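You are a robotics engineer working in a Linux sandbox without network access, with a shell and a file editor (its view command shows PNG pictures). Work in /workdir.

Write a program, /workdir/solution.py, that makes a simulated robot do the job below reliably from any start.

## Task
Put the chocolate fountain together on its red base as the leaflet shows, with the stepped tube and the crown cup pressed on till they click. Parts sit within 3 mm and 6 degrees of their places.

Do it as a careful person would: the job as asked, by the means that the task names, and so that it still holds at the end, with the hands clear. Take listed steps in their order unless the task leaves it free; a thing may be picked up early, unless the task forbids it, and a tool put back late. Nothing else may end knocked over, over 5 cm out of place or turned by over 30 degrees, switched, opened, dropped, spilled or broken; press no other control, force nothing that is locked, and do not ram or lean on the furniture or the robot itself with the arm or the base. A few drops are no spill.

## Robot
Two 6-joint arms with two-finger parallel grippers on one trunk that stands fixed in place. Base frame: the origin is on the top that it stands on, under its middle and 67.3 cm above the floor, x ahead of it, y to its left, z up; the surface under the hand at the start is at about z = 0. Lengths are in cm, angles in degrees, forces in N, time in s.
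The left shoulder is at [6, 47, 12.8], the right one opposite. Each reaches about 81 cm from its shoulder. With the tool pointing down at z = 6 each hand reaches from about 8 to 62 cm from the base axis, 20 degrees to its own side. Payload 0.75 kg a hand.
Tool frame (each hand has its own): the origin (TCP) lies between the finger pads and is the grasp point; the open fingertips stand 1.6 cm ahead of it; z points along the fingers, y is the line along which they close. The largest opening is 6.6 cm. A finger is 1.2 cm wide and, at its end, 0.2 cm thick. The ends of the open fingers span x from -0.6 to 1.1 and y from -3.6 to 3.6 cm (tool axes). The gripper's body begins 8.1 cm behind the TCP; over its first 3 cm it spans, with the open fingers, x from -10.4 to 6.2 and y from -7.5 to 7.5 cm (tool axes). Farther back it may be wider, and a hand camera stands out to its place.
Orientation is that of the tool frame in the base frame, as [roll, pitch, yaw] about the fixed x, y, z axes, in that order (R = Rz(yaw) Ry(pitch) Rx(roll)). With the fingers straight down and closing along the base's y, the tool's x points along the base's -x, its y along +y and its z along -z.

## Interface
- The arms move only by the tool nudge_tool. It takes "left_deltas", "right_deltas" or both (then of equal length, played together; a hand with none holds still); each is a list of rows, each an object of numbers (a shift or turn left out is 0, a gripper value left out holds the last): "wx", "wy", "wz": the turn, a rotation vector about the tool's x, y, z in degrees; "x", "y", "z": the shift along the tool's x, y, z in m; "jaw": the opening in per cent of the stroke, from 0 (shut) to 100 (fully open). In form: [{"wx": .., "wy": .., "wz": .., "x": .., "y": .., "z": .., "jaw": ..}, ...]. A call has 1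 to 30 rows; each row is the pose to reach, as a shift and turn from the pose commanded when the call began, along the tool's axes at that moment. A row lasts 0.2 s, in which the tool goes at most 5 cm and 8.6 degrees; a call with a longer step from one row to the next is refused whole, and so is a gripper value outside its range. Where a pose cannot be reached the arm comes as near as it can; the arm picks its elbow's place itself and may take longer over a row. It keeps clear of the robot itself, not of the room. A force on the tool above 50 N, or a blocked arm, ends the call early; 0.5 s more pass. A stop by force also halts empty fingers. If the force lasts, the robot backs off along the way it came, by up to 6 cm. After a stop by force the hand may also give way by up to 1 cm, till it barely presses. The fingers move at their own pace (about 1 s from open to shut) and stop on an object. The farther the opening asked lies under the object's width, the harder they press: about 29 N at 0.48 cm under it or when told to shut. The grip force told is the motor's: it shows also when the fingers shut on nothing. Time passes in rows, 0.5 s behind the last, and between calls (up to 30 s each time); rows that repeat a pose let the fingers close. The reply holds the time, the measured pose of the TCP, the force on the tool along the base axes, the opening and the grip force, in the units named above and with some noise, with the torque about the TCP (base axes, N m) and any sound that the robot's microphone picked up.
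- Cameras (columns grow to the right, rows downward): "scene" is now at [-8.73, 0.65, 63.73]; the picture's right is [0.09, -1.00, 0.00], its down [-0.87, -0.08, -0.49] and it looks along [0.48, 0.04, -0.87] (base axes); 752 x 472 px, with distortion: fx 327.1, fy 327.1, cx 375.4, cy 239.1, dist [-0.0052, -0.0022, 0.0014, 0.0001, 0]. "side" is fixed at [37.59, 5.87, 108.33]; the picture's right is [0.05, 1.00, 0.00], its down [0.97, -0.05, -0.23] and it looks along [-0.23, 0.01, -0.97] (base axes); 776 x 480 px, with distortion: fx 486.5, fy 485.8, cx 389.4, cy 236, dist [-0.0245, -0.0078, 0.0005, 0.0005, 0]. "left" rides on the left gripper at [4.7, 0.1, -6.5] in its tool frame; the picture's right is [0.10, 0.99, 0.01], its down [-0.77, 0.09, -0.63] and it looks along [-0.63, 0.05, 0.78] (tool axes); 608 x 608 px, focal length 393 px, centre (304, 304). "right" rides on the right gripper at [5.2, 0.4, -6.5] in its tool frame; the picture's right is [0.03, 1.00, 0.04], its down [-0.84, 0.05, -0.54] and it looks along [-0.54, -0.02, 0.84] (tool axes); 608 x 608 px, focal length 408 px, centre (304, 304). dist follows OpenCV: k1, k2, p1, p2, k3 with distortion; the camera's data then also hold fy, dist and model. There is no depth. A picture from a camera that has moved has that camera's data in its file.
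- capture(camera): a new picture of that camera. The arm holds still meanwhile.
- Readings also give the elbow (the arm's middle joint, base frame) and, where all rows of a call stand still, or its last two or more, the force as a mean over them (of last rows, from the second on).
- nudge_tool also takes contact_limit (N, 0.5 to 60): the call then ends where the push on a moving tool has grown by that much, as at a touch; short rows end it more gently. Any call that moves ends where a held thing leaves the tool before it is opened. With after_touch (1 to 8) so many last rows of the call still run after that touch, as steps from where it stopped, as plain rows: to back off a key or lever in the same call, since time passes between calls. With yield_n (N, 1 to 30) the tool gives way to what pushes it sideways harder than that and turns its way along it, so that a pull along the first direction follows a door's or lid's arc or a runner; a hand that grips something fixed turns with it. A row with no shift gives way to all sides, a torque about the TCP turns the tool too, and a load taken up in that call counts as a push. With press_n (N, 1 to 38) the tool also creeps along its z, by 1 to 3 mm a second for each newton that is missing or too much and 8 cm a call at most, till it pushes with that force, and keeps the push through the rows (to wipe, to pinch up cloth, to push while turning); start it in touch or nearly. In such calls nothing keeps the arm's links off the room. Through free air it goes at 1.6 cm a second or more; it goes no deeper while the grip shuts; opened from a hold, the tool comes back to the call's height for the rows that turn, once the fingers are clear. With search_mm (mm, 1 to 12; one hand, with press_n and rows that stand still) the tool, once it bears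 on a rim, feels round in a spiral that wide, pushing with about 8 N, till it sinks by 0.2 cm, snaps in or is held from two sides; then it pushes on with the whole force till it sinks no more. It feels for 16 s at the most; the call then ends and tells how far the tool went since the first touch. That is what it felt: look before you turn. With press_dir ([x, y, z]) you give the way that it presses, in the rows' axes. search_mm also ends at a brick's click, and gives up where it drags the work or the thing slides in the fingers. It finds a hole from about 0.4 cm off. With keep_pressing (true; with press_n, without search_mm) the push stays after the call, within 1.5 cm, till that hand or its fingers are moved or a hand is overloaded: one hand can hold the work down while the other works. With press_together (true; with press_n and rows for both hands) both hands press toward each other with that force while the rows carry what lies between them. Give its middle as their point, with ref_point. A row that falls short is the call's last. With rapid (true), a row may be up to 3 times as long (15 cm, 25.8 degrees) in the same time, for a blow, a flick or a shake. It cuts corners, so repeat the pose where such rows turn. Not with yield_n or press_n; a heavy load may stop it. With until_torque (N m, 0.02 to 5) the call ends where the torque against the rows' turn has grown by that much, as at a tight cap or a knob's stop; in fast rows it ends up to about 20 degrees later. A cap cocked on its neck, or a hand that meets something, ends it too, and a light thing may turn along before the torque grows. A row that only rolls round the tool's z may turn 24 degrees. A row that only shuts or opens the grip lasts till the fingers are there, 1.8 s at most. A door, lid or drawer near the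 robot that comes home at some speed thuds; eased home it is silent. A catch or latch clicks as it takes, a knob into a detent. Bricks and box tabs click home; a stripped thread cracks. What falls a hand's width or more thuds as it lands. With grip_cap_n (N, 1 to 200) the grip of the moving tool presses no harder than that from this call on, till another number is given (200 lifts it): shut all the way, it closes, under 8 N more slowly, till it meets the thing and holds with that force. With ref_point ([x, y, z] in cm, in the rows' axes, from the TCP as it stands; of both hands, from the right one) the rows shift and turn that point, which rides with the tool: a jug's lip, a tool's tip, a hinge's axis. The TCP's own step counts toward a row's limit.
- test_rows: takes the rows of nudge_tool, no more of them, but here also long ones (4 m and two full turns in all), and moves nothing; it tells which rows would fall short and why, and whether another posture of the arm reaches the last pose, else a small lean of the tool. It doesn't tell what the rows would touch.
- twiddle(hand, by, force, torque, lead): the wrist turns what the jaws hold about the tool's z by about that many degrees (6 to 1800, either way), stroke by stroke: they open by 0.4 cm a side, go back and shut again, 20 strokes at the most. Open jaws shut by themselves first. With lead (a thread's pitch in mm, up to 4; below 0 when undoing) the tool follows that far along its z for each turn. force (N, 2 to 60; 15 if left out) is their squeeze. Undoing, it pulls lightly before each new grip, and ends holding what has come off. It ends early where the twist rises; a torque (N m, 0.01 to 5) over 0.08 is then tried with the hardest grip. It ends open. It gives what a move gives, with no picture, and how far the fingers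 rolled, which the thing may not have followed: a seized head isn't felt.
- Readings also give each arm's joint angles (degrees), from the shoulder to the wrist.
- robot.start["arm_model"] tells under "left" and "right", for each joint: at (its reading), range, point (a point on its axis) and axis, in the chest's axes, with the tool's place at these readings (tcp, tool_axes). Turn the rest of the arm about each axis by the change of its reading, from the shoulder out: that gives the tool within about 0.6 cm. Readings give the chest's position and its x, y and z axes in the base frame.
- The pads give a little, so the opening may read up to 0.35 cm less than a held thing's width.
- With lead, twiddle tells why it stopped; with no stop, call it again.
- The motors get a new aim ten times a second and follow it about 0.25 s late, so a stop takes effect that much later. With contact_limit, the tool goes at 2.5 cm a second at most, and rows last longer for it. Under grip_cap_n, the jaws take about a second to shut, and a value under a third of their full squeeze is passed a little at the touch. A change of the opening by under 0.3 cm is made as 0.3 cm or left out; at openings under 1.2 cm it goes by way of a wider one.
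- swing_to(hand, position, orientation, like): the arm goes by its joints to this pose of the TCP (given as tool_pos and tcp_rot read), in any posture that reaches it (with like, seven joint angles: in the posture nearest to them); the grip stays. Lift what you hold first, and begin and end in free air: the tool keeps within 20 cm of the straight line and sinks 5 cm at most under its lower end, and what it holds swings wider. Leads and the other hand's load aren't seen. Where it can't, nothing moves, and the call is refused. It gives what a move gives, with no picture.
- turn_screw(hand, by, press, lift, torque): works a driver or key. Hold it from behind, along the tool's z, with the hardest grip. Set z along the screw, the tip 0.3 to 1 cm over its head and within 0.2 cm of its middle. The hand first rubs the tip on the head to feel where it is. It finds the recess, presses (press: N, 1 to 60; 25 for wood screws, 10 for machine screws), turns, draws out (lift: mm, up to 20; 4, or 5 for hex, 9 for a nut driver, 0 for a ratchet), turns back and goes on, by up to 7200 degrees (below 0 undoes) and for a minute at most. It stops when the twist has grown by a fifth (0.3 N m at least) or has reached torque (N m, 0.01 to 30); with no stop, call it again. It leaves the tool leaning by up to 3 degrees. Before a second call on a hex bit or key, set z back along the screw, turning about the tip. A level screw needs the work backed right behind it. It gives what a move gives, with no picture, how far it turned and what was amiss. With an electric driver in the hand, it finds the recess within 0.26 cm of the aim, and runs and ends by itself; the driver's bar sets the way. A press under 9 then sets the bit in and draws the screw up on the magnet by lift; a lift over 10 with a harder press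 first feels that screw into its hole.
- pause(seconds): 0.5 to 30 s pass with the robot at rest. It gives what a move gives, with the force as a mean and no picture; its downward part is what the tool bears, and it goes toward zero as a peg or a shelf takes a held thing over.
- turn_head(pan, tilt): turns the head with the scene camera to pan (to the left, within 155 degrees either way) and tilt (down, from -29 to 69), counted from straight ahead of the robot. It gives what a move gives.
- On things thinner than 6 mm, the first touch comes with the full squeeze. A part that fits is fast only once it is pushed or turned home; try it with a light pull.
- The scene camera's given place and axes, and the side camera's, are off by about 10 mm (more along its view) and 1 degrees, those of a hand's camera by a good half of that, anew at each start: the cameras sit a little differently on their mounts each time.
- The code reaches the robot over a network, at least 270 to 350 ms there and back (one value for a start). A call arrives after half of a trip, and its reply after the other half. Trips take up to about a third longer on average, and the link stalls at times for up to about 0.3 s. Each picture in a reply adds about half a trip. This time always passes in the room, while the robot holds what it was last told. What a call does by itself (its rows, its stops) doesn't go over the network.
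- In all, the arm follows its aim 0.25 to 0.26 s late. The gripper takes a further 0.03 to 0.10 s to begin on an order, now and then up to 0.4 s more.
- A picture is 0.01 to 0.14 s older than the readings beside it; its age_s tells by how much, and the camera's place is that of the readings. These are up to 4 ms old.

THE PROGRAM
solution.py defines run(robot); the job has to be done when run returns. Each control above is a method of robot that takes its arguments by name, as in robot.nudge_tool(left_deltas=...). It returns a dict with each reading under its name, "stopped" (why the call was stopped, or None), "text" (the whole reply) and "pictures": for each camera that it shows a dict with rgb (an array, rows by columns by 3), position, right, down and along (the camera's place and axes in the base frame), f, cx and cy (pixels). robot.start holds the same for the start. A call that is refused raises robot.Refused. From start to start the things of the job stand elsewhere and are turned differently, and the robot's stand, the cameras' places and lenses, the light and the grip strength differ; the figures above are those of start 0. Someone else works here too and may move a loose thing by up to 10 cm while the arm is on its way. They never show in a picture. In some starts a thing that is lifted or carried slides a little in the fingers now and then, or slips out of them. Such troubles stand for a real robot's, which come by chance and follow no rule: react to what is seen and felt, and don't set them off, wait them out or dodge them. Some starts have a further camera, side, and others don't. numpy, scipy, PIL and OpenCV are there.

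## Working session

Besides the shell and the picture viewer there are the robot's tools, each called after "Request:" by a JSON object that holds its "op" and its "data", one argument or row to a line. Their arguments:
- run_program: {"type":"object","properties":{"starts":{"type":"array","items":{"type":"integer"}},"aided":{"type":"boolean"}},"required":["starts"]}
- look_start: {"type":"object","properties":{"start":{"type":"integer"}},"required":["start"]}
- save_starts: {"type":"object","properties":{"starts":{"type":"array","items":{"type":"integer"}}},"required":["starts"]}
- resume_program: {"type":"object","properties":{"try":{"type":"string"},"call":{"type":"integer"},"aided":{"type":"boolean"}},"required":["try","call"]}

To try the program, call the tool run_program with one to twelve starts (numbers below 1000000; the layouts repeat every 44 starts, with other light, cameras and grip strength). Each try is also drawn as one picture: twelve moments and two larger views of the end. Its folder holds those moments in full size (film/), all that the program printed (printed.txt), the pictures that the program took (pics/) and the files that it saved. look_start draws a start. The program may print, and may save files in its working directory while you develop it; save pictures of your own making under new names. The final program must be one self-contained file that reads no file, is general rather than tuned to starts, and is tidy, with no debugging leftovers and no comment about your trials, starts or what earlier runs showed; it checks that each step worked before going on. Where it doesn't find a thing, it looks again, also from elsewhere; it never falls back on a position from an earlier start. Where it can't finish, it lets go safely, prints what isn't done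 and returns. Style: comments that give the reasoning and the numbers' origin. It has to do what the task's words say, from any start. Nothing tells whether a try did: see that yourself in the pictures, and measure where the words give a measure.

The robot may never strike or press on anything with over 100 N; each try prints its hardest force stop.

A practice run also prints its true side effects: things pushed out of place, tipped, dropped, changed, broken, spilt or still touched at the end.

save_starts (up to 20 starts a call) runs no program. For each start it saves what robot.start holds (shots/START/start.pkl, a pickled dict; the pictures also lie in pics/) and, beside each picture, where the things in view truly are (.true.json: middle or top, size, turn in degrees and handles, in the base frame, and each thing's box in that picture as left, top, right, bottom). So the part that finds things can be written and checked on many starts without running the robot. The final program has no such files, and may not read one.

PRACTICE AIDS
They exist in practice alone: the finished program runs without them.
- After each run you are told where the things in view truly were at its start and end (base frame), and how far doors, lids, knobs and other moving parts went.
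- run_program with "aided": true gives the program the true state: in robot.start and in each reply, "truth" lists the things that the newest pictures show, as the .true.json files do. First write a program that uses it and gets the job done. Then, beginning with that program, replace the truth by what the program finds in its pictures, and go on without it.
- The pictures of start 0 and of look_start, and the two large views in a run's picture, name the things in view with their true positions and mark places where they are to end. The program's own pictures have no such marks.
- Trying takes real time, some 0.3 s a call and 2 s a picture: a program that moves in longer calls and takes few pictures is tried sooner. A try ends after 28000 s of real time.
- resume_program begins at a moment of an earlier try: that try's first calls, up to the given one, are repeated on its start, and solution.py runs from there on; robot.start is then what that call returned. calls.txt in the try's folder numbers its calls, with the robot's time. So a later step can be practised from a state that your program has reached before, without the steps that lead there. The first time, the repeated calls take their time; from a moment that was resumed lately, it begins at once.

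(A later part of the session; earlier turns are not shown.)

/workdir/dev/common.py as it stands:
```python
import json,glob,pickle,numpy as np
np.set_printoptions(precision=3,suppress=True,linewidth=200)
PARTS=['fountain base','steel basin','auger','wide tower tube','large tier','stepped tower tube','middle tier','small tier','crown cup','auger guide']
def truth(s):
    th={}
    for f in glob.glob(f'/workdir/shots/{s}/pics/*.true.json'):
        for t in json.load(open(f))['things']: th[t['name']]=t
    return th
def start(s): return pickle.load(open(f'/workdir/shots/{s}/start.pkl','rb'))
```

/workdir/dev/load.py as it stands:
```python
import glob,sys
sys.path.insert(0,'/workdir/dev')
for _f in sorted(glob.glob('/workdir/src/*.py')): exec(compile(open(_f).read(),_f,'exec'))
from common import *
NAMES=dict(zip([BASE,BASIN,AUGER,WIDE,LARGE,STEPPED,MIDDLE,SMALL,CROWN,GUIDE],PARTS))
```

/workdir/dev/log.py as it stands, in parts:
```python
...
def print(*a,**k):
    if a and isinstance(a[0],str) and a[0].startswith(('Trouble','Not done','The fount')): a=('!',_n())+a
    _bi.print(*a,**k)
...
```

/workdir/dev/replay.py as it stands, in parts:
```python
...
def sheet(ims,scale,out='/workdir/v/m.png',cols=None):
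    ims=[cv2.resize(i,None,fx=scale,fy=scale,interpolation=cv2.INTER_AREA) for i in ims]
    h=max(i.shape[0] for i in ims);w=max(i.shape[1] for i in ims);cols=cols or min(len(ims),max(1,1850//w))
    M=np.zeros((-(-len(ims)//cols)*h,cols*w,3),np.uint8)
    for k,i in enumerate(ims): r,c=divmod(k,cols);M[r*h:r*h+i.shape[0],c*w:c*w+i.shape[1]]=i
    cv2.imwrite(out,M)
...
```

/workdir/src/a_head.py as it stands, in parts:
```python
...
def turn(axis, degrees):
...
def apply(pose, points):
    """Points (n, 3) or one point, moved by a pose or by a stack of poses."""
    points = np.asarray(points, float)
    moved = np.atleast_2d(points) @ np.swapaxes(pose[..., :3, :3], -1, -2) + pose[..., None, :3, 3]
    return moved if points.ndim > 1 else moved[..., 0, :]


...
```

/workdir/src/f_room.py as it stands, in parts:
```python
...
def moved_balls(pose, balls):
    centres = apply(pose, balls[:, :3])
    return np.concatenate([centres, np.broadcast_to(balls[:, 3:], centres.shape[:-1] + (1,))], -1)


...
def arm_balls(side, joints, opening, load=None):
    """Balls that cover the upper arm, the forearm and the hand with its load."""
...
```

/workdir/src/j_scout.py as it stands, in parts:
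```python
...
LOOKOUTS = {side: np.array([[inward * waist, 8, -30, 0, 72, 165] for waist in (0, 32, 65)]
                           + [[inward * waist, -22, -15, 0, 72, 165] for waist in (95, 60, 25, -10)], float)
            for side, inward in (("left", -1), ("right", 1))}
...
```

View /workdir/v/m.png

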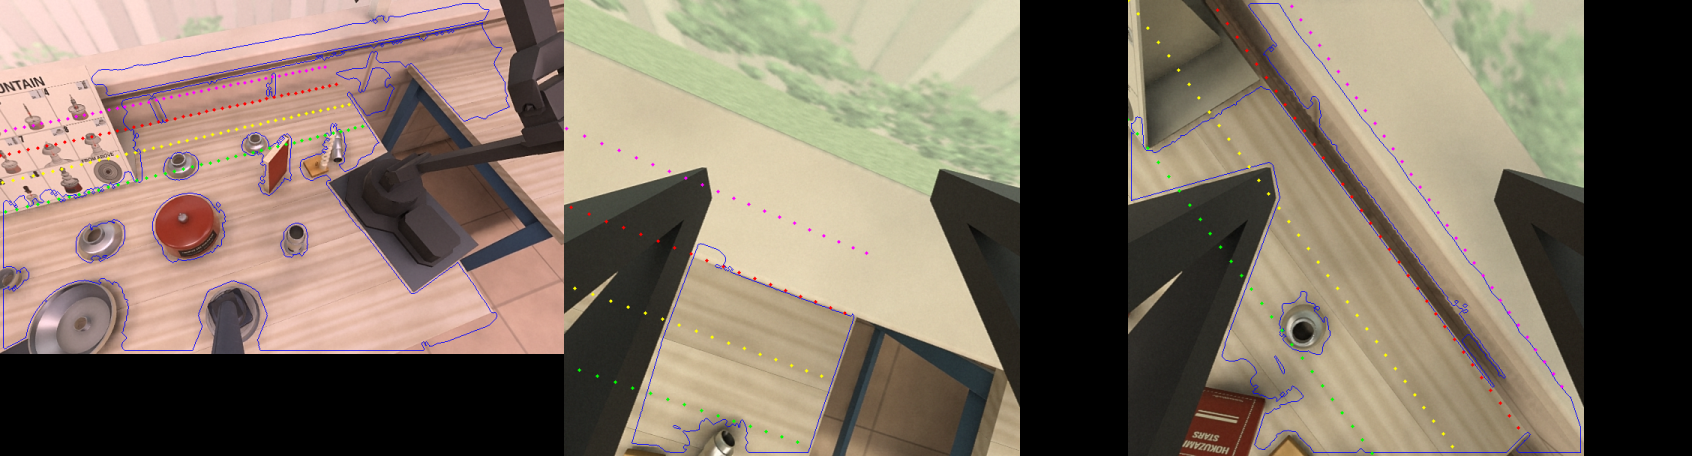

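```bash
cd /workdir; cat dev/aid.py | head -30; cat > dev/wall3.py <<'E'
from load import *
g={0:3,15:-11,12:12,16:-9,18:12,17:-10,2:3,19:7,28:10,20:-15,35:-13,21:-1,7:4,23:-8,8:0,24:0,1:4,11:-12,26:-12,25:-8,3:-13,27:-9,38:-13,29:6,4:-15,42:6,30:-12,43:4,9:1,31:-15,5:-15,32:29,6:0,33:13,10:-3,34:10,13:1,14:-12,36:2,22:-3,37:-3,39:-13,40:4,41:2}
import pickle;pickle.dump(g,open('dev/grain.pkl','wb'));out=[]
for s in range(44):
    T=truth(s);R=turn(Z,-g[s]);d=lambda t:apply(R,t['centre'])[0]
    from common import PARTS
    Dp=max(d(T[p])+T[p]['size'][0]/2 for p in PARTS if p in T);L=T.get('leaflet')
    lo=max((lambda b:(b[...,0]+b[...,3]).max())(moved_balls(R,np.concatenate(arm_balls(k,v,6.6),-2).reshape(-1,4))) for k,v in LOOKOUTS.items())
    out.append(f"{s}: p{Dp:.0f} e{d(L)+11 if L else 0:.0f} look{lo:.0f}")
print(' | '.join(out))
for q in LOOKOUTS['left']:
    b=np.vstack(arm_balls('left',q,6.6));print(q,(b[:,0]+b[:,3]).max().round(),(np.vstack(arm_balls('left',q,6.6)[2])[:,2]).min().round())
E
PYTHONPATH=dev python3 dev/wall3.py; python3 -c "
import sys;sys.path.insert(0,'dev')
from replay import *
sheet([cv2.imread(f'shots/{s}/pics/000_scene.png')[:230] for s in range(44)],.4)"
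```

```text
NAMES=dict(zip([BASE,BASIN,AUGER,WIDE,LARGE,STEPPED,MIDDLE,SMALL,CROWN,GUIDE],['fountain base','steel basin','auger','wide tower tube','large tier','stepped tower tube','middle tier','small tier','crown cup','auger guide']))
def true_pose(t):
    return shift(t['centre'])@turn(Z,t['yaw'])@turn(Y,t['tilt'])@lift(-t['size'][2]/2)
def from_truth(cell,T,spread=0.03):
    b=cell.belief;have=[n for n in NAMES if NAMES[n] in T]
    b.renew(b.size,[.004,.004]);b.renew(b.table,[0,0,.03,0,0,0])
    b.mean[b.size]=sum(T[NAMES[n]]['size'][0] for n in have)/sum(2*SHAPES[n].radius for n in have),sum(T[NAMES[n]]['size'][2] for n in have)/sum(SHAPES[n].height for n in have)
    b.mean[b.table][2]=z=np.mean([T[NAMES[n]]['foot_top_z'][0] for n in have if n not in(AUGER,STEPPED)])
    for n in have: cell.parts[n].put(None,lift(-z)@true_pose(T[NAMES[n]]),[spread,spread,.03,.003,.003,.03 if n==AUGER else 0])
    pts=[]
    for n,t in T.items():
        if n not in NAMES.values() and n!='drying peg':
            g=np.stack(np.meshgrid(*[np.linspace(-d/2,d/2,int(d/1.5)+2) for d in t['size']]),-1).reshape(-1,3)
            pts.append(apply(shift(t['centre'])@turn(Z,t['yaw']),g))
    if pts: cell.clutter=np.vstack(pts)Traceback (most recent call last):
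  File "/workdir/dev/wall3.py", line 1, in <module>
    from load import *
  File "/workdir/dev/load.py", line 3, in <module>
    for _f in sorted(glob.glob('/workdir/src/*.py')): exec(compile(open(_f).read(),_f,'exec'))
                                                      ~~~~^^^^^^^^^^^^^^^^^^^^^^^^^^^^^^^^^^^^
  File "/workdir/src/a_head.py", line 15, in <module>
    import cv2
ModuleNotFoundError: No module named 'cv2'
```

```bash
cd /workdir && wc -l src/* && cat src/a_head.py src/b_shapes.py
```

```text
  149 src/a_head.py
  147 src/b_shapes.py
  118 src/c_belief.py
  216 src/d_vision.py
  216 src/e_arm.py
  134 src/f_room.py
  139 src/g_cell.py
  162 src/h_survey.py
  129 src/i_plan.py
  107 src/j_scout.py
  345 src/k_job.py
 1862 total
"""Puts the chocolate fountain together on its red base.

The parts fit with about half a millimetre of play, while the arms and cameras are read a centimetre and
some degrees wrong. So one Kalman filter holds all that is unknown (the faults of arms and cameras, the size
of the set, the place of each part), and every picture corrects it by matching the parts' outlines to its edges.
Each part is picked up, measured in the fingers, threaded down over the tower and checked where it sits.

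Lengths are in cm, joint angles in degrees, small corrections in radians; poses are 4 x 4 matrices.
"""
from collections import namedtuple
from contextlib import contextmanager, suppress
from copy import copy
from itertools import product

import cv2
import numpy as np
from numpy.linalg import inv, norm
from scipy import ndimage
from scipy.spatial import cKDTree
from scipy.spatial.transform import Rotation

X, Y, Z = 0, 1, 2
UP = np.array([0.0, 0.0, 1.0])


class Trouble(Exception):
    """A step did not work out; the message tells what was seen or felt."""


# ---------------------------------------------------------------------------------------------- geometry

def shift(offset):
    offset = np.asarray(offset, float)
    pose = np.tile(np.eye(4), offset.shape[:-1] + (1, 1))
    pose[..., :3, 3] = offset
    return pose


def lift(height):
    return shift(np.multiply.outer(height, UP))


def turn(axis, degrees):
    angle = np.radians(degrees)
    i, j = (axis + 1) % 3, (axis + 2) % 3
    pose = np.tile(np.eye(4), np.shape(angle) + (1, 1))
    pose[..., i, i] = pose[..., j, j] = np.cos(angle)
    pose[..., j, i] = np.sin(angle)
    pose[..., i, j] = -np.sin(angle)
    return pose


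def rigid(six):
    """The pose for a shift (first three numbers) and a rotation vector (last three)."""
    pose = np.eye(4)
    pose[:3, :3] = cv2.Rodrigues(np.array(six[3:], float))[0]
    pose[:3, 3] = six[:3]
    return pose


def six_of(pose):
    return np.r_[pose[:3, 3], Rotation.from_matrix(pose[:3, :3]).as_rotvec()]


def apply(pose, points):
    """Points (n, 3) or one point, moved by a pose or by a stack of poses."""
    points = np.asarray(points, float)
    moved = np.atleast_2d(points) @ np.swapaxes(pose[..., :3, :3], -1, -2) + pose[..., None, :3, 3]
    return moved if points.ndim > 1 else moved[..., 0, :]


def lean(pose):
    """The angle between a pose's z and the vertical."""
    return np.degrees(np.arccos(np.clip(pose[..., 2, 2], -1, 1)))


def is_lying(pose):
    return 45 < lean(pose) < 135


def bearing(vector):
    return np.degrees(np.arctan2(vector[..., Y], vector[..., X]))


def ring(radius, height, count):
    angle = np.arange(count) * 2 * np.pi / count
    return np.c_[radius * np.cos(angle), radius * np.sin(angle), np.full(count, height)]


# -------------------------------------------------------------------------------------------- kinematics

# From robot.start["arm_model"], with the upper arm upright and the forearm level: the shoulder's place, the
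# way to the elbow, and the lengths from elbow to wrist and from wrist to TCP.
SHOULDER = {"left": np.array([6.0, 47.0, 12.8]), "right": np.array([6.0, -47.0, 12.8])}
UPPER_ARM = np.array([5.955, 0.0, 30.0])
FOREARM, HAND = 30.0, 19.97
JOINT_AXES = (Z, Y, Y, X, Y, X)
JOINT_LOW = np.array([-175.0, -104, -88, -175, 6, -175])
JOINT_HIGH = np.array([175.0, 70, 88, 175, 126, 175])
SWEEP = np.array([1, 1, 0.9, 0.35, 0.5, 0.3])  # about how far the hand goes for a degree of each joint
FLANGE = shift([HAND, 0, 0]) @ turn(Y, 90)
# The robot counts the elbow from 90 degrees, and the left arm's three rolling joints the other way round.
JOINT_ZERO = np.array([0.0, 0, 90, 0, 0, 0])
JOINT_SIGN = {"left": np.array([-1.0, 1, 1, -1, 1, -1]), "right": np.ones(6)}


def links(side, joints):
    """The pose of each link in the one before it."""
    none = np.zeros(3)
    offsets = (SHOULDER[side], none, UPPER_ARM, [FOREARM, 0, 0], none, none)
    return [shift(offset) @ turn(axis, joints[..., i]) for i, (offset, axis) in enumerate(zip(offsets, JOINT_AXES))]


def skeleton(side, joints):
    """The elbow's place and the tool's pose, as the robot would read them."""
    waist, upper, fore, roll, bend, wrist = links(side, joints)
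    elbow = waist @ upper @ fore
    return elbow[..., :3, 3], elbow @ roll @ bend @ wrist @ FLANGE


def forward(side, joints):
    return skeleton(side, joints)[1]


def inverse(side, tool):
    """Joint angles for tool poses; NaN beyond reach. The wrist is always bent to the same side, because the
    robot cannot follow rows through the posture in which it is straight."""
    wrist = tool @ inv(FLANGE)
    span = wrist[..., :3, 3] - SHOULDER[side]
    reach, upper = norm(span, axis=-1), norm(UPPER_ARM)
    crook = np.arctan2(UPPER_ARM[X], UPPER_ARM[Z])
    with np.errstate(invalid="ignore"):
        at_shoulder = np.arccos((upper ** 2 + reach ** 2 - FOREARM ** 2) / (2 * upper * reach))
        at_elbow = np.arccos((upper ** 2 + FOREARM ** 2 - reach ** 2) / (2 * upper * FOREARM))
    waist = bearing(span)
    shoulder = np.degrees(np.arccos(span[..., Z] / reach) - at_shoulder - crook)
    elbow = np.degrees(np.pi / 2 - at_elbow + crook)
    rest = turn(Y, -shoulder - elbow) @ turn(Z, -waist) @ wrist
    roll = np.arctan2(rest[..., 1, 0], -rest[..., 2, 0])
    pitch = np.arccos(np.clip(rest[..., 0, 0], -1, 1))
    twist = np.arctan2(rest[..., 0, 1], rest[..., 0, 2])
    return np.stack([waist, shoulder, elbow, *np.degrees([roll, pitch, twist])], -1)


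def leeway(joints):
    """Degrees left to the nearest end stop; negative where the posture is impossible."""
    return np.nan_to_num(np.minimum(joints - JOINT_LOW, JOINT_HIGH - joints).min(-1), nan=-99)


# ------------------------------------------------------------------------------------------------ shapes

class Lathe:
    """A solid of revolution. The profile runs up the outside and down the inside, in rows of radius, height
    and how plainly that corner shows as an edge, from 0 to 1. `lugs` are further points on which it may rest."""

    def __init__(self, profile, *lugs):
        profile = np.array(profile, float)
        self.start, self.sharp = profile[:, :2], profile[:, 2]
        self.run = np.roll(self.start, -1, 0) - self.start
        self.radius, self.height = self.start.max(0)
        rings = [ring(r, z, int(8 * r) + 3) for start, run in zip(self.start, self.run)
                 for r, z in np.linspace(start, start + run, int(norm(run)) + 1, endpoint=False)]
        self.skin = np.vstack([*rings, *lugs])

    def lines(self, eye, step):
        """Points and tangents, about `step` apart, on the corners and on the outline as seen from `eye`."""
        points, tangents = [], []
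        for (r, z), (dr, dz), sharp in zip(self.start, self.run, self.sharp):
            if sharp:
                circle = ring(r, z, int(sharp * np.clip(2 * np.pi * r / step, 10, 80)))
                points.append(circle)
                tangents.append(circle[:, [Y, X, Z]] * [-1 / r, 1 / r, 0])
            if dz > 0.05:
                # A cone's outline lies where its tangent plane passes through the eye.
                cosine = (r + (eye[Z] - z) * dr / dz) / max(norm(eye[:2]), 1e-6)
                if abs(cosine) < 0.95:
                    length = np.hypot(dr, dz)
                    count = int(np.clip(length / step, 1, 30))
                    for angle in np.arctan2(eye[Y], eye[X]) + np.arccos(cosine) * np.array([1, -1]):
                        out = np.array([np.cos(angle), np.sin(angle), 0])
                        along = dr * out + dz * UP
                        points.append(r * out + z * UP + np.outer((np.arange(count) + 0.5) / count, along))
                        tangents.append(np.tile(along / length, (count, 1)))
        return np.vstack(points), np.vstack(tangents)

    def hides(self, eye, points):
        """Which points have this solid between themselves and the eye."""
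        ray = eye - points
        length = norm(ray, axis=1, keepdims=True)
        ray = ray / length
        (r, z), (dr, dz) = self.start.T, self.run.T
        r = r - 0.004 * np.sign(dz)  # a hair thinner, so that an outline does not hide itself
        dz = np.where(abs(dz) < 1e-4, 1e-4, dz)
        r_here, r_rate = r + dr / dz * (points[:, 2:] - z), dr / dz * ray[:, 2:]
        a = (ray[:, :2] ** 2).sum(1, keepdims=True) - r_rate ** 2
        b = (ray[:, :2] * points[:, :2]).sum(1, keepdims=True) - r_here * r_rate
        c = (points[:, :2] ** 2).sum(1, keepdims=True) - r_here ** 2
        square = b * b - a * c
        hidden = np.zeros(len(points), bool)
        for sign in (1, -1):
            far = (sign * np.sqrt(np.maximum(square, 0)) - b) / (a + 1e-12)
            share = (points[:, 2:] + far * ray[:, 2:] - z) / dz
            hidden |= ((square > 0) & (far > 0.06) & (far < length) & (share >= 0) & (share <= 1)).any(1)
        return hidden


class Screw(Lathe):
    """A lathe with a right-handed flight round it."""

    def __init__(self, profile, radius, foot, pitch, turns, thickness):
        super().__init__(profile)
        self.radius, self.foot, self.pitch, self.turns, self.thickness = radius, foot, pitch, turns, thickness
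        self.skin = np.vstack([self.skin, self.flight(8)])

    def flight(self, per_turn):
        way = np.linspace(0, self.turns, per_turn * self.turns)
        angle = 2 * np.pi * way
        return np.c_[self.radius * np.cos(angle), self.radius * np.sin(angle), self.foot + self.pitch * way]

    def lines(self, eye, step):
        points, tangents = super().lines(eye, step)
        rim = self.flight(int(np.clip(5 / step, 10, 30)))
        along = np.gradient(rim, axis=0)
        # Of the rim's upper and lower corner, the one that stands out against the background is the edge.
        normal = np.cross(along, eye - rim)
        rim[:, Z] += self.thickness / 2 * np.tanh(4 * (normal * rim)[:, :2].sum(1) / (normal[:, Z] + 1e-9))
        return np.vstack([points, rim]), np.vstack([tangents, along / norm(along, axis=1, keepdims=True)])

    def hides(self, eye, points):
        ray = eye - points
        nearest = -(ray * points)[:, :2].sum(1) / (ray * ray)[:, :2].sum(1)
        share = nearest + np.linspace(-1, 1, 11)[:, None] * self.radius / norm(ray[:, :2], axis=1)
        path = points + np.maximum(share, 0.15 / norm(ray, axis=1))[..., None] * ray
        way = (path[..., Z] - self.foot) / self.pitch
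        storey = np.floor(way - np.unwrap(bearing(path), period=360, axis=0) / 360)
        inside = (norm(path[..., :2], axis=-1) < self.radius) & (way > 0) & (way < self.turns)
        return super().hides(eye, points) | ((storey[1:] != storey[:-1]) & inside[1:] & inside[:-1]).any(0)


def tier(radius, height, knee, bore):
    """The three tiers share one make: a two-sloped skirt under a collar 1.28 high and 0.39 thick."""
    return Lathe([(radius, 0, 1), (*knee, 0), (bore + 0.39, height - 1.28, 1), (bore + 0.39, height, 1),
                  (bore, height, 1), (bore, height - 1.54, 1), (knee[0] - 0.2, knee[1] - 0.2, 0), (radius - 0.3, 0, 0)])


BASE, BASIN, AUGER, WIDE, LARGE = "base", "basin", "auger", "wide tube", "large tier"
STEPPED, MIDDLE, SMALL, CROWN, GUIDE = "stepped tube", "middle tier", "small tier", "crown cup", "auger guide"

# The product's proportions, measured in close-up pictures. A set is made to one factor in width and one in
# height, both about 0.93, which the filter finds.
SHAPES = {
    BASE: Lathe([(7.6, 0, 0), (7.6, 0.9, 0), (8.2, 0.9, 1), (7.45, 6.2, 0), (7.37, 6.35, 1), (1.19, 6.77, 1),
                 (1.19, 8.09, 0), (0.95, 8.4, 1), (0.38, 8.4, 0), (0.38, 10.1, 0), (0, 10.1, 0), (0, 0, 0)]),
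    BASIN: Lathe([(6.0, 0, 1), (8.6, 2.97, 1), (8.6, 4.6, 1), (8.29, 4.6, 1), (8.29, 3.11, 1), (5.88, 0.28, 1),
                  (1.61, 0.28, 1), (1.49, 1.54, 1), (1.29, 1.54, 1), (1.29, 0, 1)]),
    AUGER: Screw([(1.05, 0, 1), (1.05, 2.2, 1), (0.39, 2.5, 0), (0.39, 9, 0), (0.39, 15.8, 0), (0.39, 18.45, 0),
                  (0.2, 18.8, 1), (0, 18.8, 0), (0, 0, 0)],
                 radius=1.12, foot=2.425, pitch=1.9, turns=7, thickness=0.14),
    WIDE: Lathe([(2.7, 0, 1), (2.7, 0.5, 1), (1.99, 0.5, 1), (1.99, 6.54, 0.6), (2.38, 6.8, 0.8), (2.38, 7.0, 1),
                 (1.99, 7.0, 0.8), (1.99, 9.1, 0), (1.89, 9.2, 1), (1.74, 9.2, 1), (1.58, 8.0, 0), (1.58, 0.4, 0),
                 (1.8, 0, 1)]),
    LARGE: tier(5.8, 3.8, (4.52, 1.87), 2.04),
    STEPPED: Lathe([(1.49, 0, 1), (1.63, 0.16, 0), (1.63, 1.0, 0.3), (2.02, 1.0, 0.7), (2.02, 3.2, 0.4),
                    (1.83, 3.2, 0.3), (1.83, 6.95, 0.4), (1.64, 6.95, 0.3), (1.64, 10.1, 0), (1.52, 10.2, 1),
                    (1.33, 10.2, 1), (1.35, 0, 1)]),
    MIDDLE: tier(4.7, 3.5, (3.67, 1.62), 1.85),
    SMALL: tier(3.7, 3.2, (3.05, 1.47), 1.66),
    CROWN: Lathe([(2.0, 0, 1), (2.0, 1.0, 0), (2.6, 1.79, 0.3), (2.6, 2.8, 1), (2.29, 2.8, 1), (2.29, 2.0, 0),
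                  (1.7, 1.3, 0), (1.37, 1.3, 1), (1.37, 0.97, 0.6), (1.65, 0.97, 0), (1.65, 0, 0)]),
    GUIDE: Lathe([(0.86, 0, 1), (0.86, 2.57, 0), (1.06, 2.77, 0), (1.06, 4.0, 0), (0.93, 4.2, 1), (0, 4.2, 0),
                  (0, 0, 0)], ring(1.28, 1.1, 12)),
}

# The edges of the finger at +y that its camera sees, in tool axes, with y counted from half the opening: from
# its back to the tip, across the tip, and back along the inner face.
FINGER_EDGE = np.array([[1.612, 1.91, -2.5], [0.791, 0.043, 1.663], [-0.208, 0, 1.57], [-2.158, 0.524, -4.0]])


def box(low, high):
    return np.array([[x, y, z] for x in (low[X], high[X]) for y in (low[Y], high[Y]) for z in (low[Z], high[Z])], float)


def on_both_fingers(points, opening):
    points = np.asarray(points) + [0, opening / 2, 0]
    return [points, points * [1, -1, 1]]


def hand_blocks(opening):
    """Convex pieces that cover a hand, in tool axes: the two fingers' blades and roots, then its body."""
    blade = np.vstack([FINGER_EDGE, [[-0.2, 0.2, 1.6], [-1.7, 1.9, -2.5], [1.7, 0.4, -2.5]]])
    root = np.vstack([box([-1.7, 0.4, -2.5], [1.6, 1.9, -2.5]), box([-2.6, 0.55, -5.5], [2.6, 2.7, -4.2])])
    body = [box([-2.3, -7.5, -9.5], [2.3, 7.5, -5.5]), box([-3, -3.5, -22], [3, 3.5, -9]),
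            box([-10.4, -2.4, -13], [-2, 2.4, -8]), box([2, -0.9, -8], [6.2, 0.9, -6])]
    return on_both_fingers(blade, opening) + on_both_fingers(root, opening), body
```

```bash
cd /workdir && cat src/k_job.py
```

```text
# ---------------------------------------------------------------------------------------------- lowering

# Heights of a part's foot over its seat at which it has to find its way over or into something.
GATES = {BASIN: (1.65,), AUGER: (1.7,), WIDE: (17.2, 1.35), LARGE: (2.3,), STEPPED: (9.0, 1.05),
         MIDDLE: (7.0, 3.8), SMALL: (3.3,), CROWN: (1.05,), GUIDE: (2.3,)}
SLIDE = [0.4, 0.08, 0.4, 0.04, 0.15, 0.05]  # how far a part may slide and swing between the fingertips


class Descent:
    """Lowers the part in a hand straight down to a place, which is given as a chain."""

    def __init__(self, cell, arm, place):
        self.cell, self.arm, self.part, self.place = cell, arm, arm.held, place
        self.twist = 0.0

    @property
    def offset(self):
        return (self.part.pose - self.cell.belief.pose(self.place))[:3, 3]

    @property
    def height(self):
        return self.offset[Z]

    def tool(self, height):
        return lift(height) @ self.cell.belief.pose(self.place) @ turn(Z, self.twist) @ inv(self.arm.in_hand)

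    def observe(self):
        """Measures part and tower with both hands' cameras: the holding hand's tells if the part has slid, the
        other one's where the holding hand truly is."""
        cell, part, seen = self.cell, self.part, False
        for arm in (self.arm, cell.other(self.arm)):
            view = cell.look(arm.side)
            cell.measure(view, *cell.tower())
            seen |= cell.track(view, part, *((self.arm.slop, np.multiply(SLOP, 6)) if seen else (part.block, SLIDE)))
        return seen

    def centre(self, height, within):
        for _ in range(3):
            self.arm.settle(self.tool(height), within, self.arm.in_hand[:3, 3])
            if self.observe() and norm(self.offset[:2]) < 1.3 * within:
                break

    def rise(self, goal):
        for height in np.arange(goal, self.height, -1.5)[::-1]:
            self.arm.glide(self.tool(height), 0.5)

    def sink(self, goal, step, patience):
        """Goes down by steps until the part is at a height or stays held up. The arm pushes with about 10 N for
        each cm that it lags, so when held up it presses on only a little, and rubs round in a widening spiral."""
        mark, stalls = self.height, 0
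        while self.height > goal and stalls < patience:
            rub = shift(apply(turn(Z, 135 * stalls), [0.035 * stalls, 0, 0]))
            self.arm.glide(rub @ self.tool(max(self.height - (0.06 if stalls else step), goal - 0.2)), 0.6 * step)
            mark, stalls = (self.height, 0) if self.height < mark - 0.15 else (mark, stalls + 1)

    def lower(self, goal, step):
        """Sinks to a height. If the part is held up, the tower's place is doubted, and the part is lifted and
        centred anew; the auger is also turned, in case its socket has missed the corners of the pin."""
        for twist in (0, 15, -15, 30, -30, 45):
            if twist:
                self.twist = twist * self.part.keyed
                self.cell.belief.loosen(self.cell.parts[BASE].block, [0.2, 0.2, 0, 0, 0, 0])
                self.centre(self.height + 0.6, 0.07)
            self.sink(goal, step, patience=7)
            self.observe()
            if self.height < goal + 0.2:
                return
        raise Trouble(f"the {self.part.name} is held up {self.height:.1f} cm over its seat")

    def thread(self):
        """Takes the part down through its gates to the seat."""
        gates = np.multiply(GATES[self.part.name], self.cell.belief.stretch()[Z, Z])
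        for gate, goal in zip(gates, [*(gates[:-1] - 1), 0.2]):
            if self.height > gate:
                self.lower(gate + 0.8, step=1.0)
                self.centre(gate + 0.5, 0.07)
            if self.height > goal:
                self.lower(goal, step=0.4)


# ----------------------------------------------------------------------------------------------- the job

CLICKING = {STEPPED: 1.33, CROWN: 2.29}  # the parts that click, and the inner radius of their upper rims
HEEL, HEEL_THICKNESS = np.array([0.9, 0, 1.05]), 0.47  # where the fingers' lower edges are to meet such a rim
PLAY = [0.05, 0.05, 0.03, 0.004, 0.004, 0]  # how a part that is home may stand off its seat
ASKEW = [0.15, 0.15, 0.6, 0.06, 0.06, 0]  # and one that is not


@contextmanager
def reported():
    """Tells of a trouble and goes on."""
    try:
        yield
    except Trouble as trouble:
        print(f"Trouble: {trouble}.")


class Job(Scout):
    """Builds the tower, part by part."""

    def __init__(self, robot):
        super().__init__(robot)
        self.clicked = set()
        self.failures = []  # moves by which the present part could not be picked up

    def over_seat(self, part, height=0.0):
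        """What a part sits on, and the pose on that of its seat or of a gate."""
        below, seat = SEATS[part.name]
        return self.parts[below], lift((seat + height) * self.belief.stretch()[Z, Z])

    def seat(self, part):
        below, anchor = self.over_seat(part)
        return below.pose @ anchor

    def headroom(self, part):
        """How far over its seat a part has to be to clear the tower."""
        return max(other.pose[Z, 3] + other.height for other in self.tower(part)) + 2.5 - self.seat(part)[Z, 3]

    def is_home(self, part):
        """Within the task's 3 mm and 6 degrees, with a margin for the cameras' error, and clicked if it clicks."""
        if part not in self.tower() or part.name in CLICKING and part not in self.clicked:
            return False
        offset = inv(self.seat(part)) @ part.pose
        return norm(offset[:3, 3]) < 0.27 and lean(offset) < 4.5

    def reach_for(self, part):
        """Brings a hand before a part and looks closely. The move is planned anew if the part lies otherwise."""
        for allowed_turn in (15, 30, 180):
            expected = part.pose
            move = Planner(self, part, self.failures).next_move(self.seat(part), self.headroom(part))
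            self.park(self.other(move.arm))
            move.arm.set_jaws(move.grip.opening)
            self.travel(move.arm, move.hover)
            view = self.look(move.arm.side)
            self.measure(view, *self.tower())
            if not part.support:
                pose = lift(-self.table) @ expected
                guesses = guesses_at(part, pose, 0.7, bonus=0.03)
                if is_lying(pose):  # from afar, the two ends of a lying part look much alike
                    middle = shift(apply(pose, UP * part.height / 2))
                    guesses += guesses_at(part, middle @ turn(Z, 180) @ inv(middle) @ pose, 0.7)
                self.choose(part, guesses, [view], 0.4)
                if not part.known:
                    raise Trouble(f"the {part.name} is not where it was")
            change = inv(expected) @ part.pose
            turned = bearing(change[:3, X])
            if norm(change[:3, 3]) < 1.5 and lean(change) < 10 and abs(turned) <= allowed_turn:
                return move._replace(spin=move.spin - turned)
        raise Trouble(f"the looks at the {part.name} do not agree")

    def pick(self, move):
        arm, grip, part = move.arm, move.grip, move.grip.part
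        self.failures.append(move)
        for back, within in ((2.5, 0.3), (0, 0.1)):
            tool = grip.tool(part.pose, move.spin) @ lift(-back)
            arm.glide(tool, 1.0)
            arm.settle(tool, within, PINCH)
            if not self.track(self.look(arm.side), part, part.block, [0.5, 0.5, 0.1, 0, 0, 0.05]) and back:
                part.forget()
                raise Trouble(f"the {part.name} is not before the fingers")
        arm.settle(grip.tool(part.pose, move.spin), 0.12, PINCH)
        arm.set_jaws(0)
        if not -0.45 < arm.opening - grip.width < 0.2:  # the pads give by up to 0.35
            part.forget()
            raise Trouble(f"the fingers closed to {arm.opening} cm, which does not fit the {part.name}")
        on_table = not part.support
        part.put(arm, grip.in_hand, [0.2, 0.05, 0.2, 0.04, 0.08, 0.2 * part.keyed],
                 lift(-grip.height) @ turn(Z, -move.spin))
        arm.grip, self.failures = grip, []
        self.measure(self.look(arm.side), part)
        if on_table:
            arm.glide(lift(RISE) @ arm.pose, 1.0)
            self.track(self.look(arm.side), part, part.block, SLIDE)

    def bring(self, arm, poses, height):
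        """Carries the part in a hand to a height over the easiest of some poses, and gives that pose."""
        self.park(self.other(arm))
        ways = approaches(self.room(arm), poses @ inv(arm.in_hand), arm.grip.opening, height)
        if not len(ways.ease):
            raise Trouble(f"the {arm.held.name} cannot be brought there as it lies in the fingers")
        best = np.argmax(ways.ease * nearness(ways.postures[:, -1], arm.posture))
        self.travel(arm, ways.postures[best, -1])
        return poses[ways.index[best]]

    def watch(self, descent):
        """Brings the free hand's camera to the side. The holding hand's camera judges distance badly, so the free
        one should look across its line of sight, along the way that its fingers close."""
        arm, part, helper = descent.arm, descent.part, self.other(descent.arm)
        tools = [descent.tool(descent.height / 2), descent.tool(0), descent.tool(0) @ lift(-HOVER)]
        swept = arm_balls(arm.side, np.array([arm.posture] + [arm.solve(tool, arm.joints) for tool in tools]),
                          STROKE, arm.load)
        room = self.room(helper)
        room.balls = np.vstack([room.balls, *(balls.reshape(-1, 4) + [0, 0, 0, 2] for balls in swept)])
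        target = apply(self.seat(part), min(self.headroom(part) / 2, 7) * UP)

        def crosswise(places):
            sight = (places - target)[:, :2]
            return 0.3 + abs(sight @ tools[1][:2, Y]) / norm(sight, axis=1)

        slope = {BASIN: 55, AUGER: 40, WIDE: 40}.get(part.name, 20)  # it has to see over the basin's rim
        helper.set_jaws(STROKE)
        self.aim_camera(helper, room, target, 20, slope, crosswise)
        self.track_tower(self.look(helper.side))

    def is_threaded(self, part):
        offset = (inv(self.seat(part)) @ part.pose)[:3, 3]
        return norm(offset[:2]) < 2 and offset[Z] < self.headroom(part) - 1.5

    def descent(self, arm, pose):
        """The descent to the seat of the part in a hand, turned about its axis as in `pose`."""
        below, anchor = self.over_seat(arm.held)
        return Descent(self, arm, below.chain() + [anchor, turn(Z, bearing((inv(below.pose) @ pose)[:3, X]))])

    def assemble(self, arm):
        """Puts the part in a hand on its seat, and presses it home if it clicks."""
        part, pose = arm.held, arm.held.pose
        for _ in range(3):
            seat = self.seat(part)
            if not self.is_threaded(part):
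                pose = self.bring(arm, seat @ turn(Z, SPINS[::9] if part.keyed else SPINS), self.headroom(part))
            descent = self.descent(arm, pose)
            self.watch(descent)
            if norm((self.seat(part) - seat)[:3, 3]) < 2:
                break
        descent.observe()
        descent.centre(min(descent.height, self.headroom(part) - 1), 0.25)
        descent.thread()
        arm.relax()
        arm.grip = None
        spread = np.add(PLAY, np.multiply([0, 0, 0, 0.01, 0.01, 0.2], part.keyed))
        part.put(*self.over_seat(part), spread, turn(Z, bearing((inv(self.seat(part)) @ part.pose)[:3, X])))
        if part.name in CLICKING:
            arm.press_home(PINCH)
            if not arm.heard_snap:
                self.press_rim(arm, part)

    def press_rim(self, arm, part):
        """Presses a part home that slides in the fingers before it clicks. Their tips are set just inside its rim,
        where their slanting backs bear on both sides alike."""
        grasp = arm.pose

        def tool(height):
            return shift(apply(part.pose, (part.height + height) * UP) - apply(grasp, HEEL)) @ grasp

        arm.set_jaws(STROKE)
        arm.glide(tool(1.5), 0.8)
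        arm.set_jaws(2 * (CLICKING[part.name] * self.belief.stretch()[X, X] - HEEL_THICKNESS))
        for height in (1.5, 1.0, 0.8):
            self.inspect(part)
            arm.settle(tool(height), 0.08, HEEL)
        arm.glide(tool(0), 0.3)
        arm.press_home(HEEL)
        arm.glide(tool(1.5), 0.8)

    def set_down(self, arm, spot):
        """Sets the part in a hand down on the table: at the spot or, without one, wherever there is room."""
        part, pose = arm.held, lift(self.table - arm.held.skin[:, Z].min()) @ arm.held.pose
        with reported():
            if self.is_threaded(part):
                self.descent(arm, part.pose).rise(self.headroom(part))
            spots = np.reshape(Planner(self, part).spots() if spot is None else spot, (-1, 1, 4, 4))
            pose = self.bring(arm, (spots @ turn(Z, SPINS)).reshape(-1, 4, 4), RISE)
            self.track(self.look(arm.side), part, part.block, SLIDE)
        if arm.held:
            descent = Descent(self, arm, [pose])
            descent.sink(1.2, step=1.0, patience=2)
            descent.sink(-1.0, step=0.3, patience=3)
            arm.relax()
            arm.grip = None
            part.put(*guesses_at(part, lift(-self.table) @ pose, 0.5)[0][1:])

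    def inspect(self, part):
        """Measures how a part sits on the tower once the fingers are off it."""
        seen = False
        for side in self.arms:
            view = self.look(side)
            self.measure(view, *self.tower(part))
            seen |= self.track(view, part, part.block, ASKEW)
        if not seen:
            part.forget()
            raise Trouble(f"the {part.name} is not seen on its seat")

    def attempt(self, part):
        """Picks a part up and puts it on the tower, or else down again. The hand ends empty and drawn back."""
        move = self.reach_for(part)
        try:
            with reported():
                self.pick(move)
                if move.spot is None:
                    self.assemble(move.arm)
            if move.arm.held:
                self.set_down(move.arm, move.spot)
        finally:
            if move.arm.heard_snap:
                self.clicked.add(part)
            with reported():
                move.arm.let_go(move.grip.opening, HOVER)
        if part in self.tower():
            self.inspect(part)

    def locate(self, part):
        """Looks for a part if its place is not known. Once handled, it may also have fallen onto the tower."""
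        def perches(sought):
            heights = (0, *GATES[part.name]) if sought is part and part.name != BASE else ()
            return [Guess(0.35, *self.over_seat(part, height), ASKEW, turn(Z, spin))
                    for height in heights for spin in part.spins]

        for _ in range(2):
            if not part.known:
                with reported():
                    self.survey(perches)
        if not part.known:
            raise Trouble(f"the {part.name} is nowhere to be seen")

    def install(self, part):
        for _ in range(7):
            self.locate(part)
            if self.is_home(part):
                return
            try:
                self.attempt(part)
            except Trouble as trouble:
                print(f"Trouble: {trouble}.")
                part.forget()
        if not self.is_home(part):
            raise Trouble(f"the {part.name} does not get home")

    def work(self):
        self.wake()
        self.locate(self.parts[BASE])
        with reported():
            self.find_pin()
        for name in SEATS:
            self.install(self.parts[name])


def run(robot):
    job = Job(robot)
    with reported():
        job.work()
    for arm in job.arms.values():
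        with reported():
            job.park(arm)
    missing = [name for name in SEATS if not job.is_home(job.parts[name])]
    print(f"Not done: {', '.join(missing)}." if missing else "The fountain is put together.")
```

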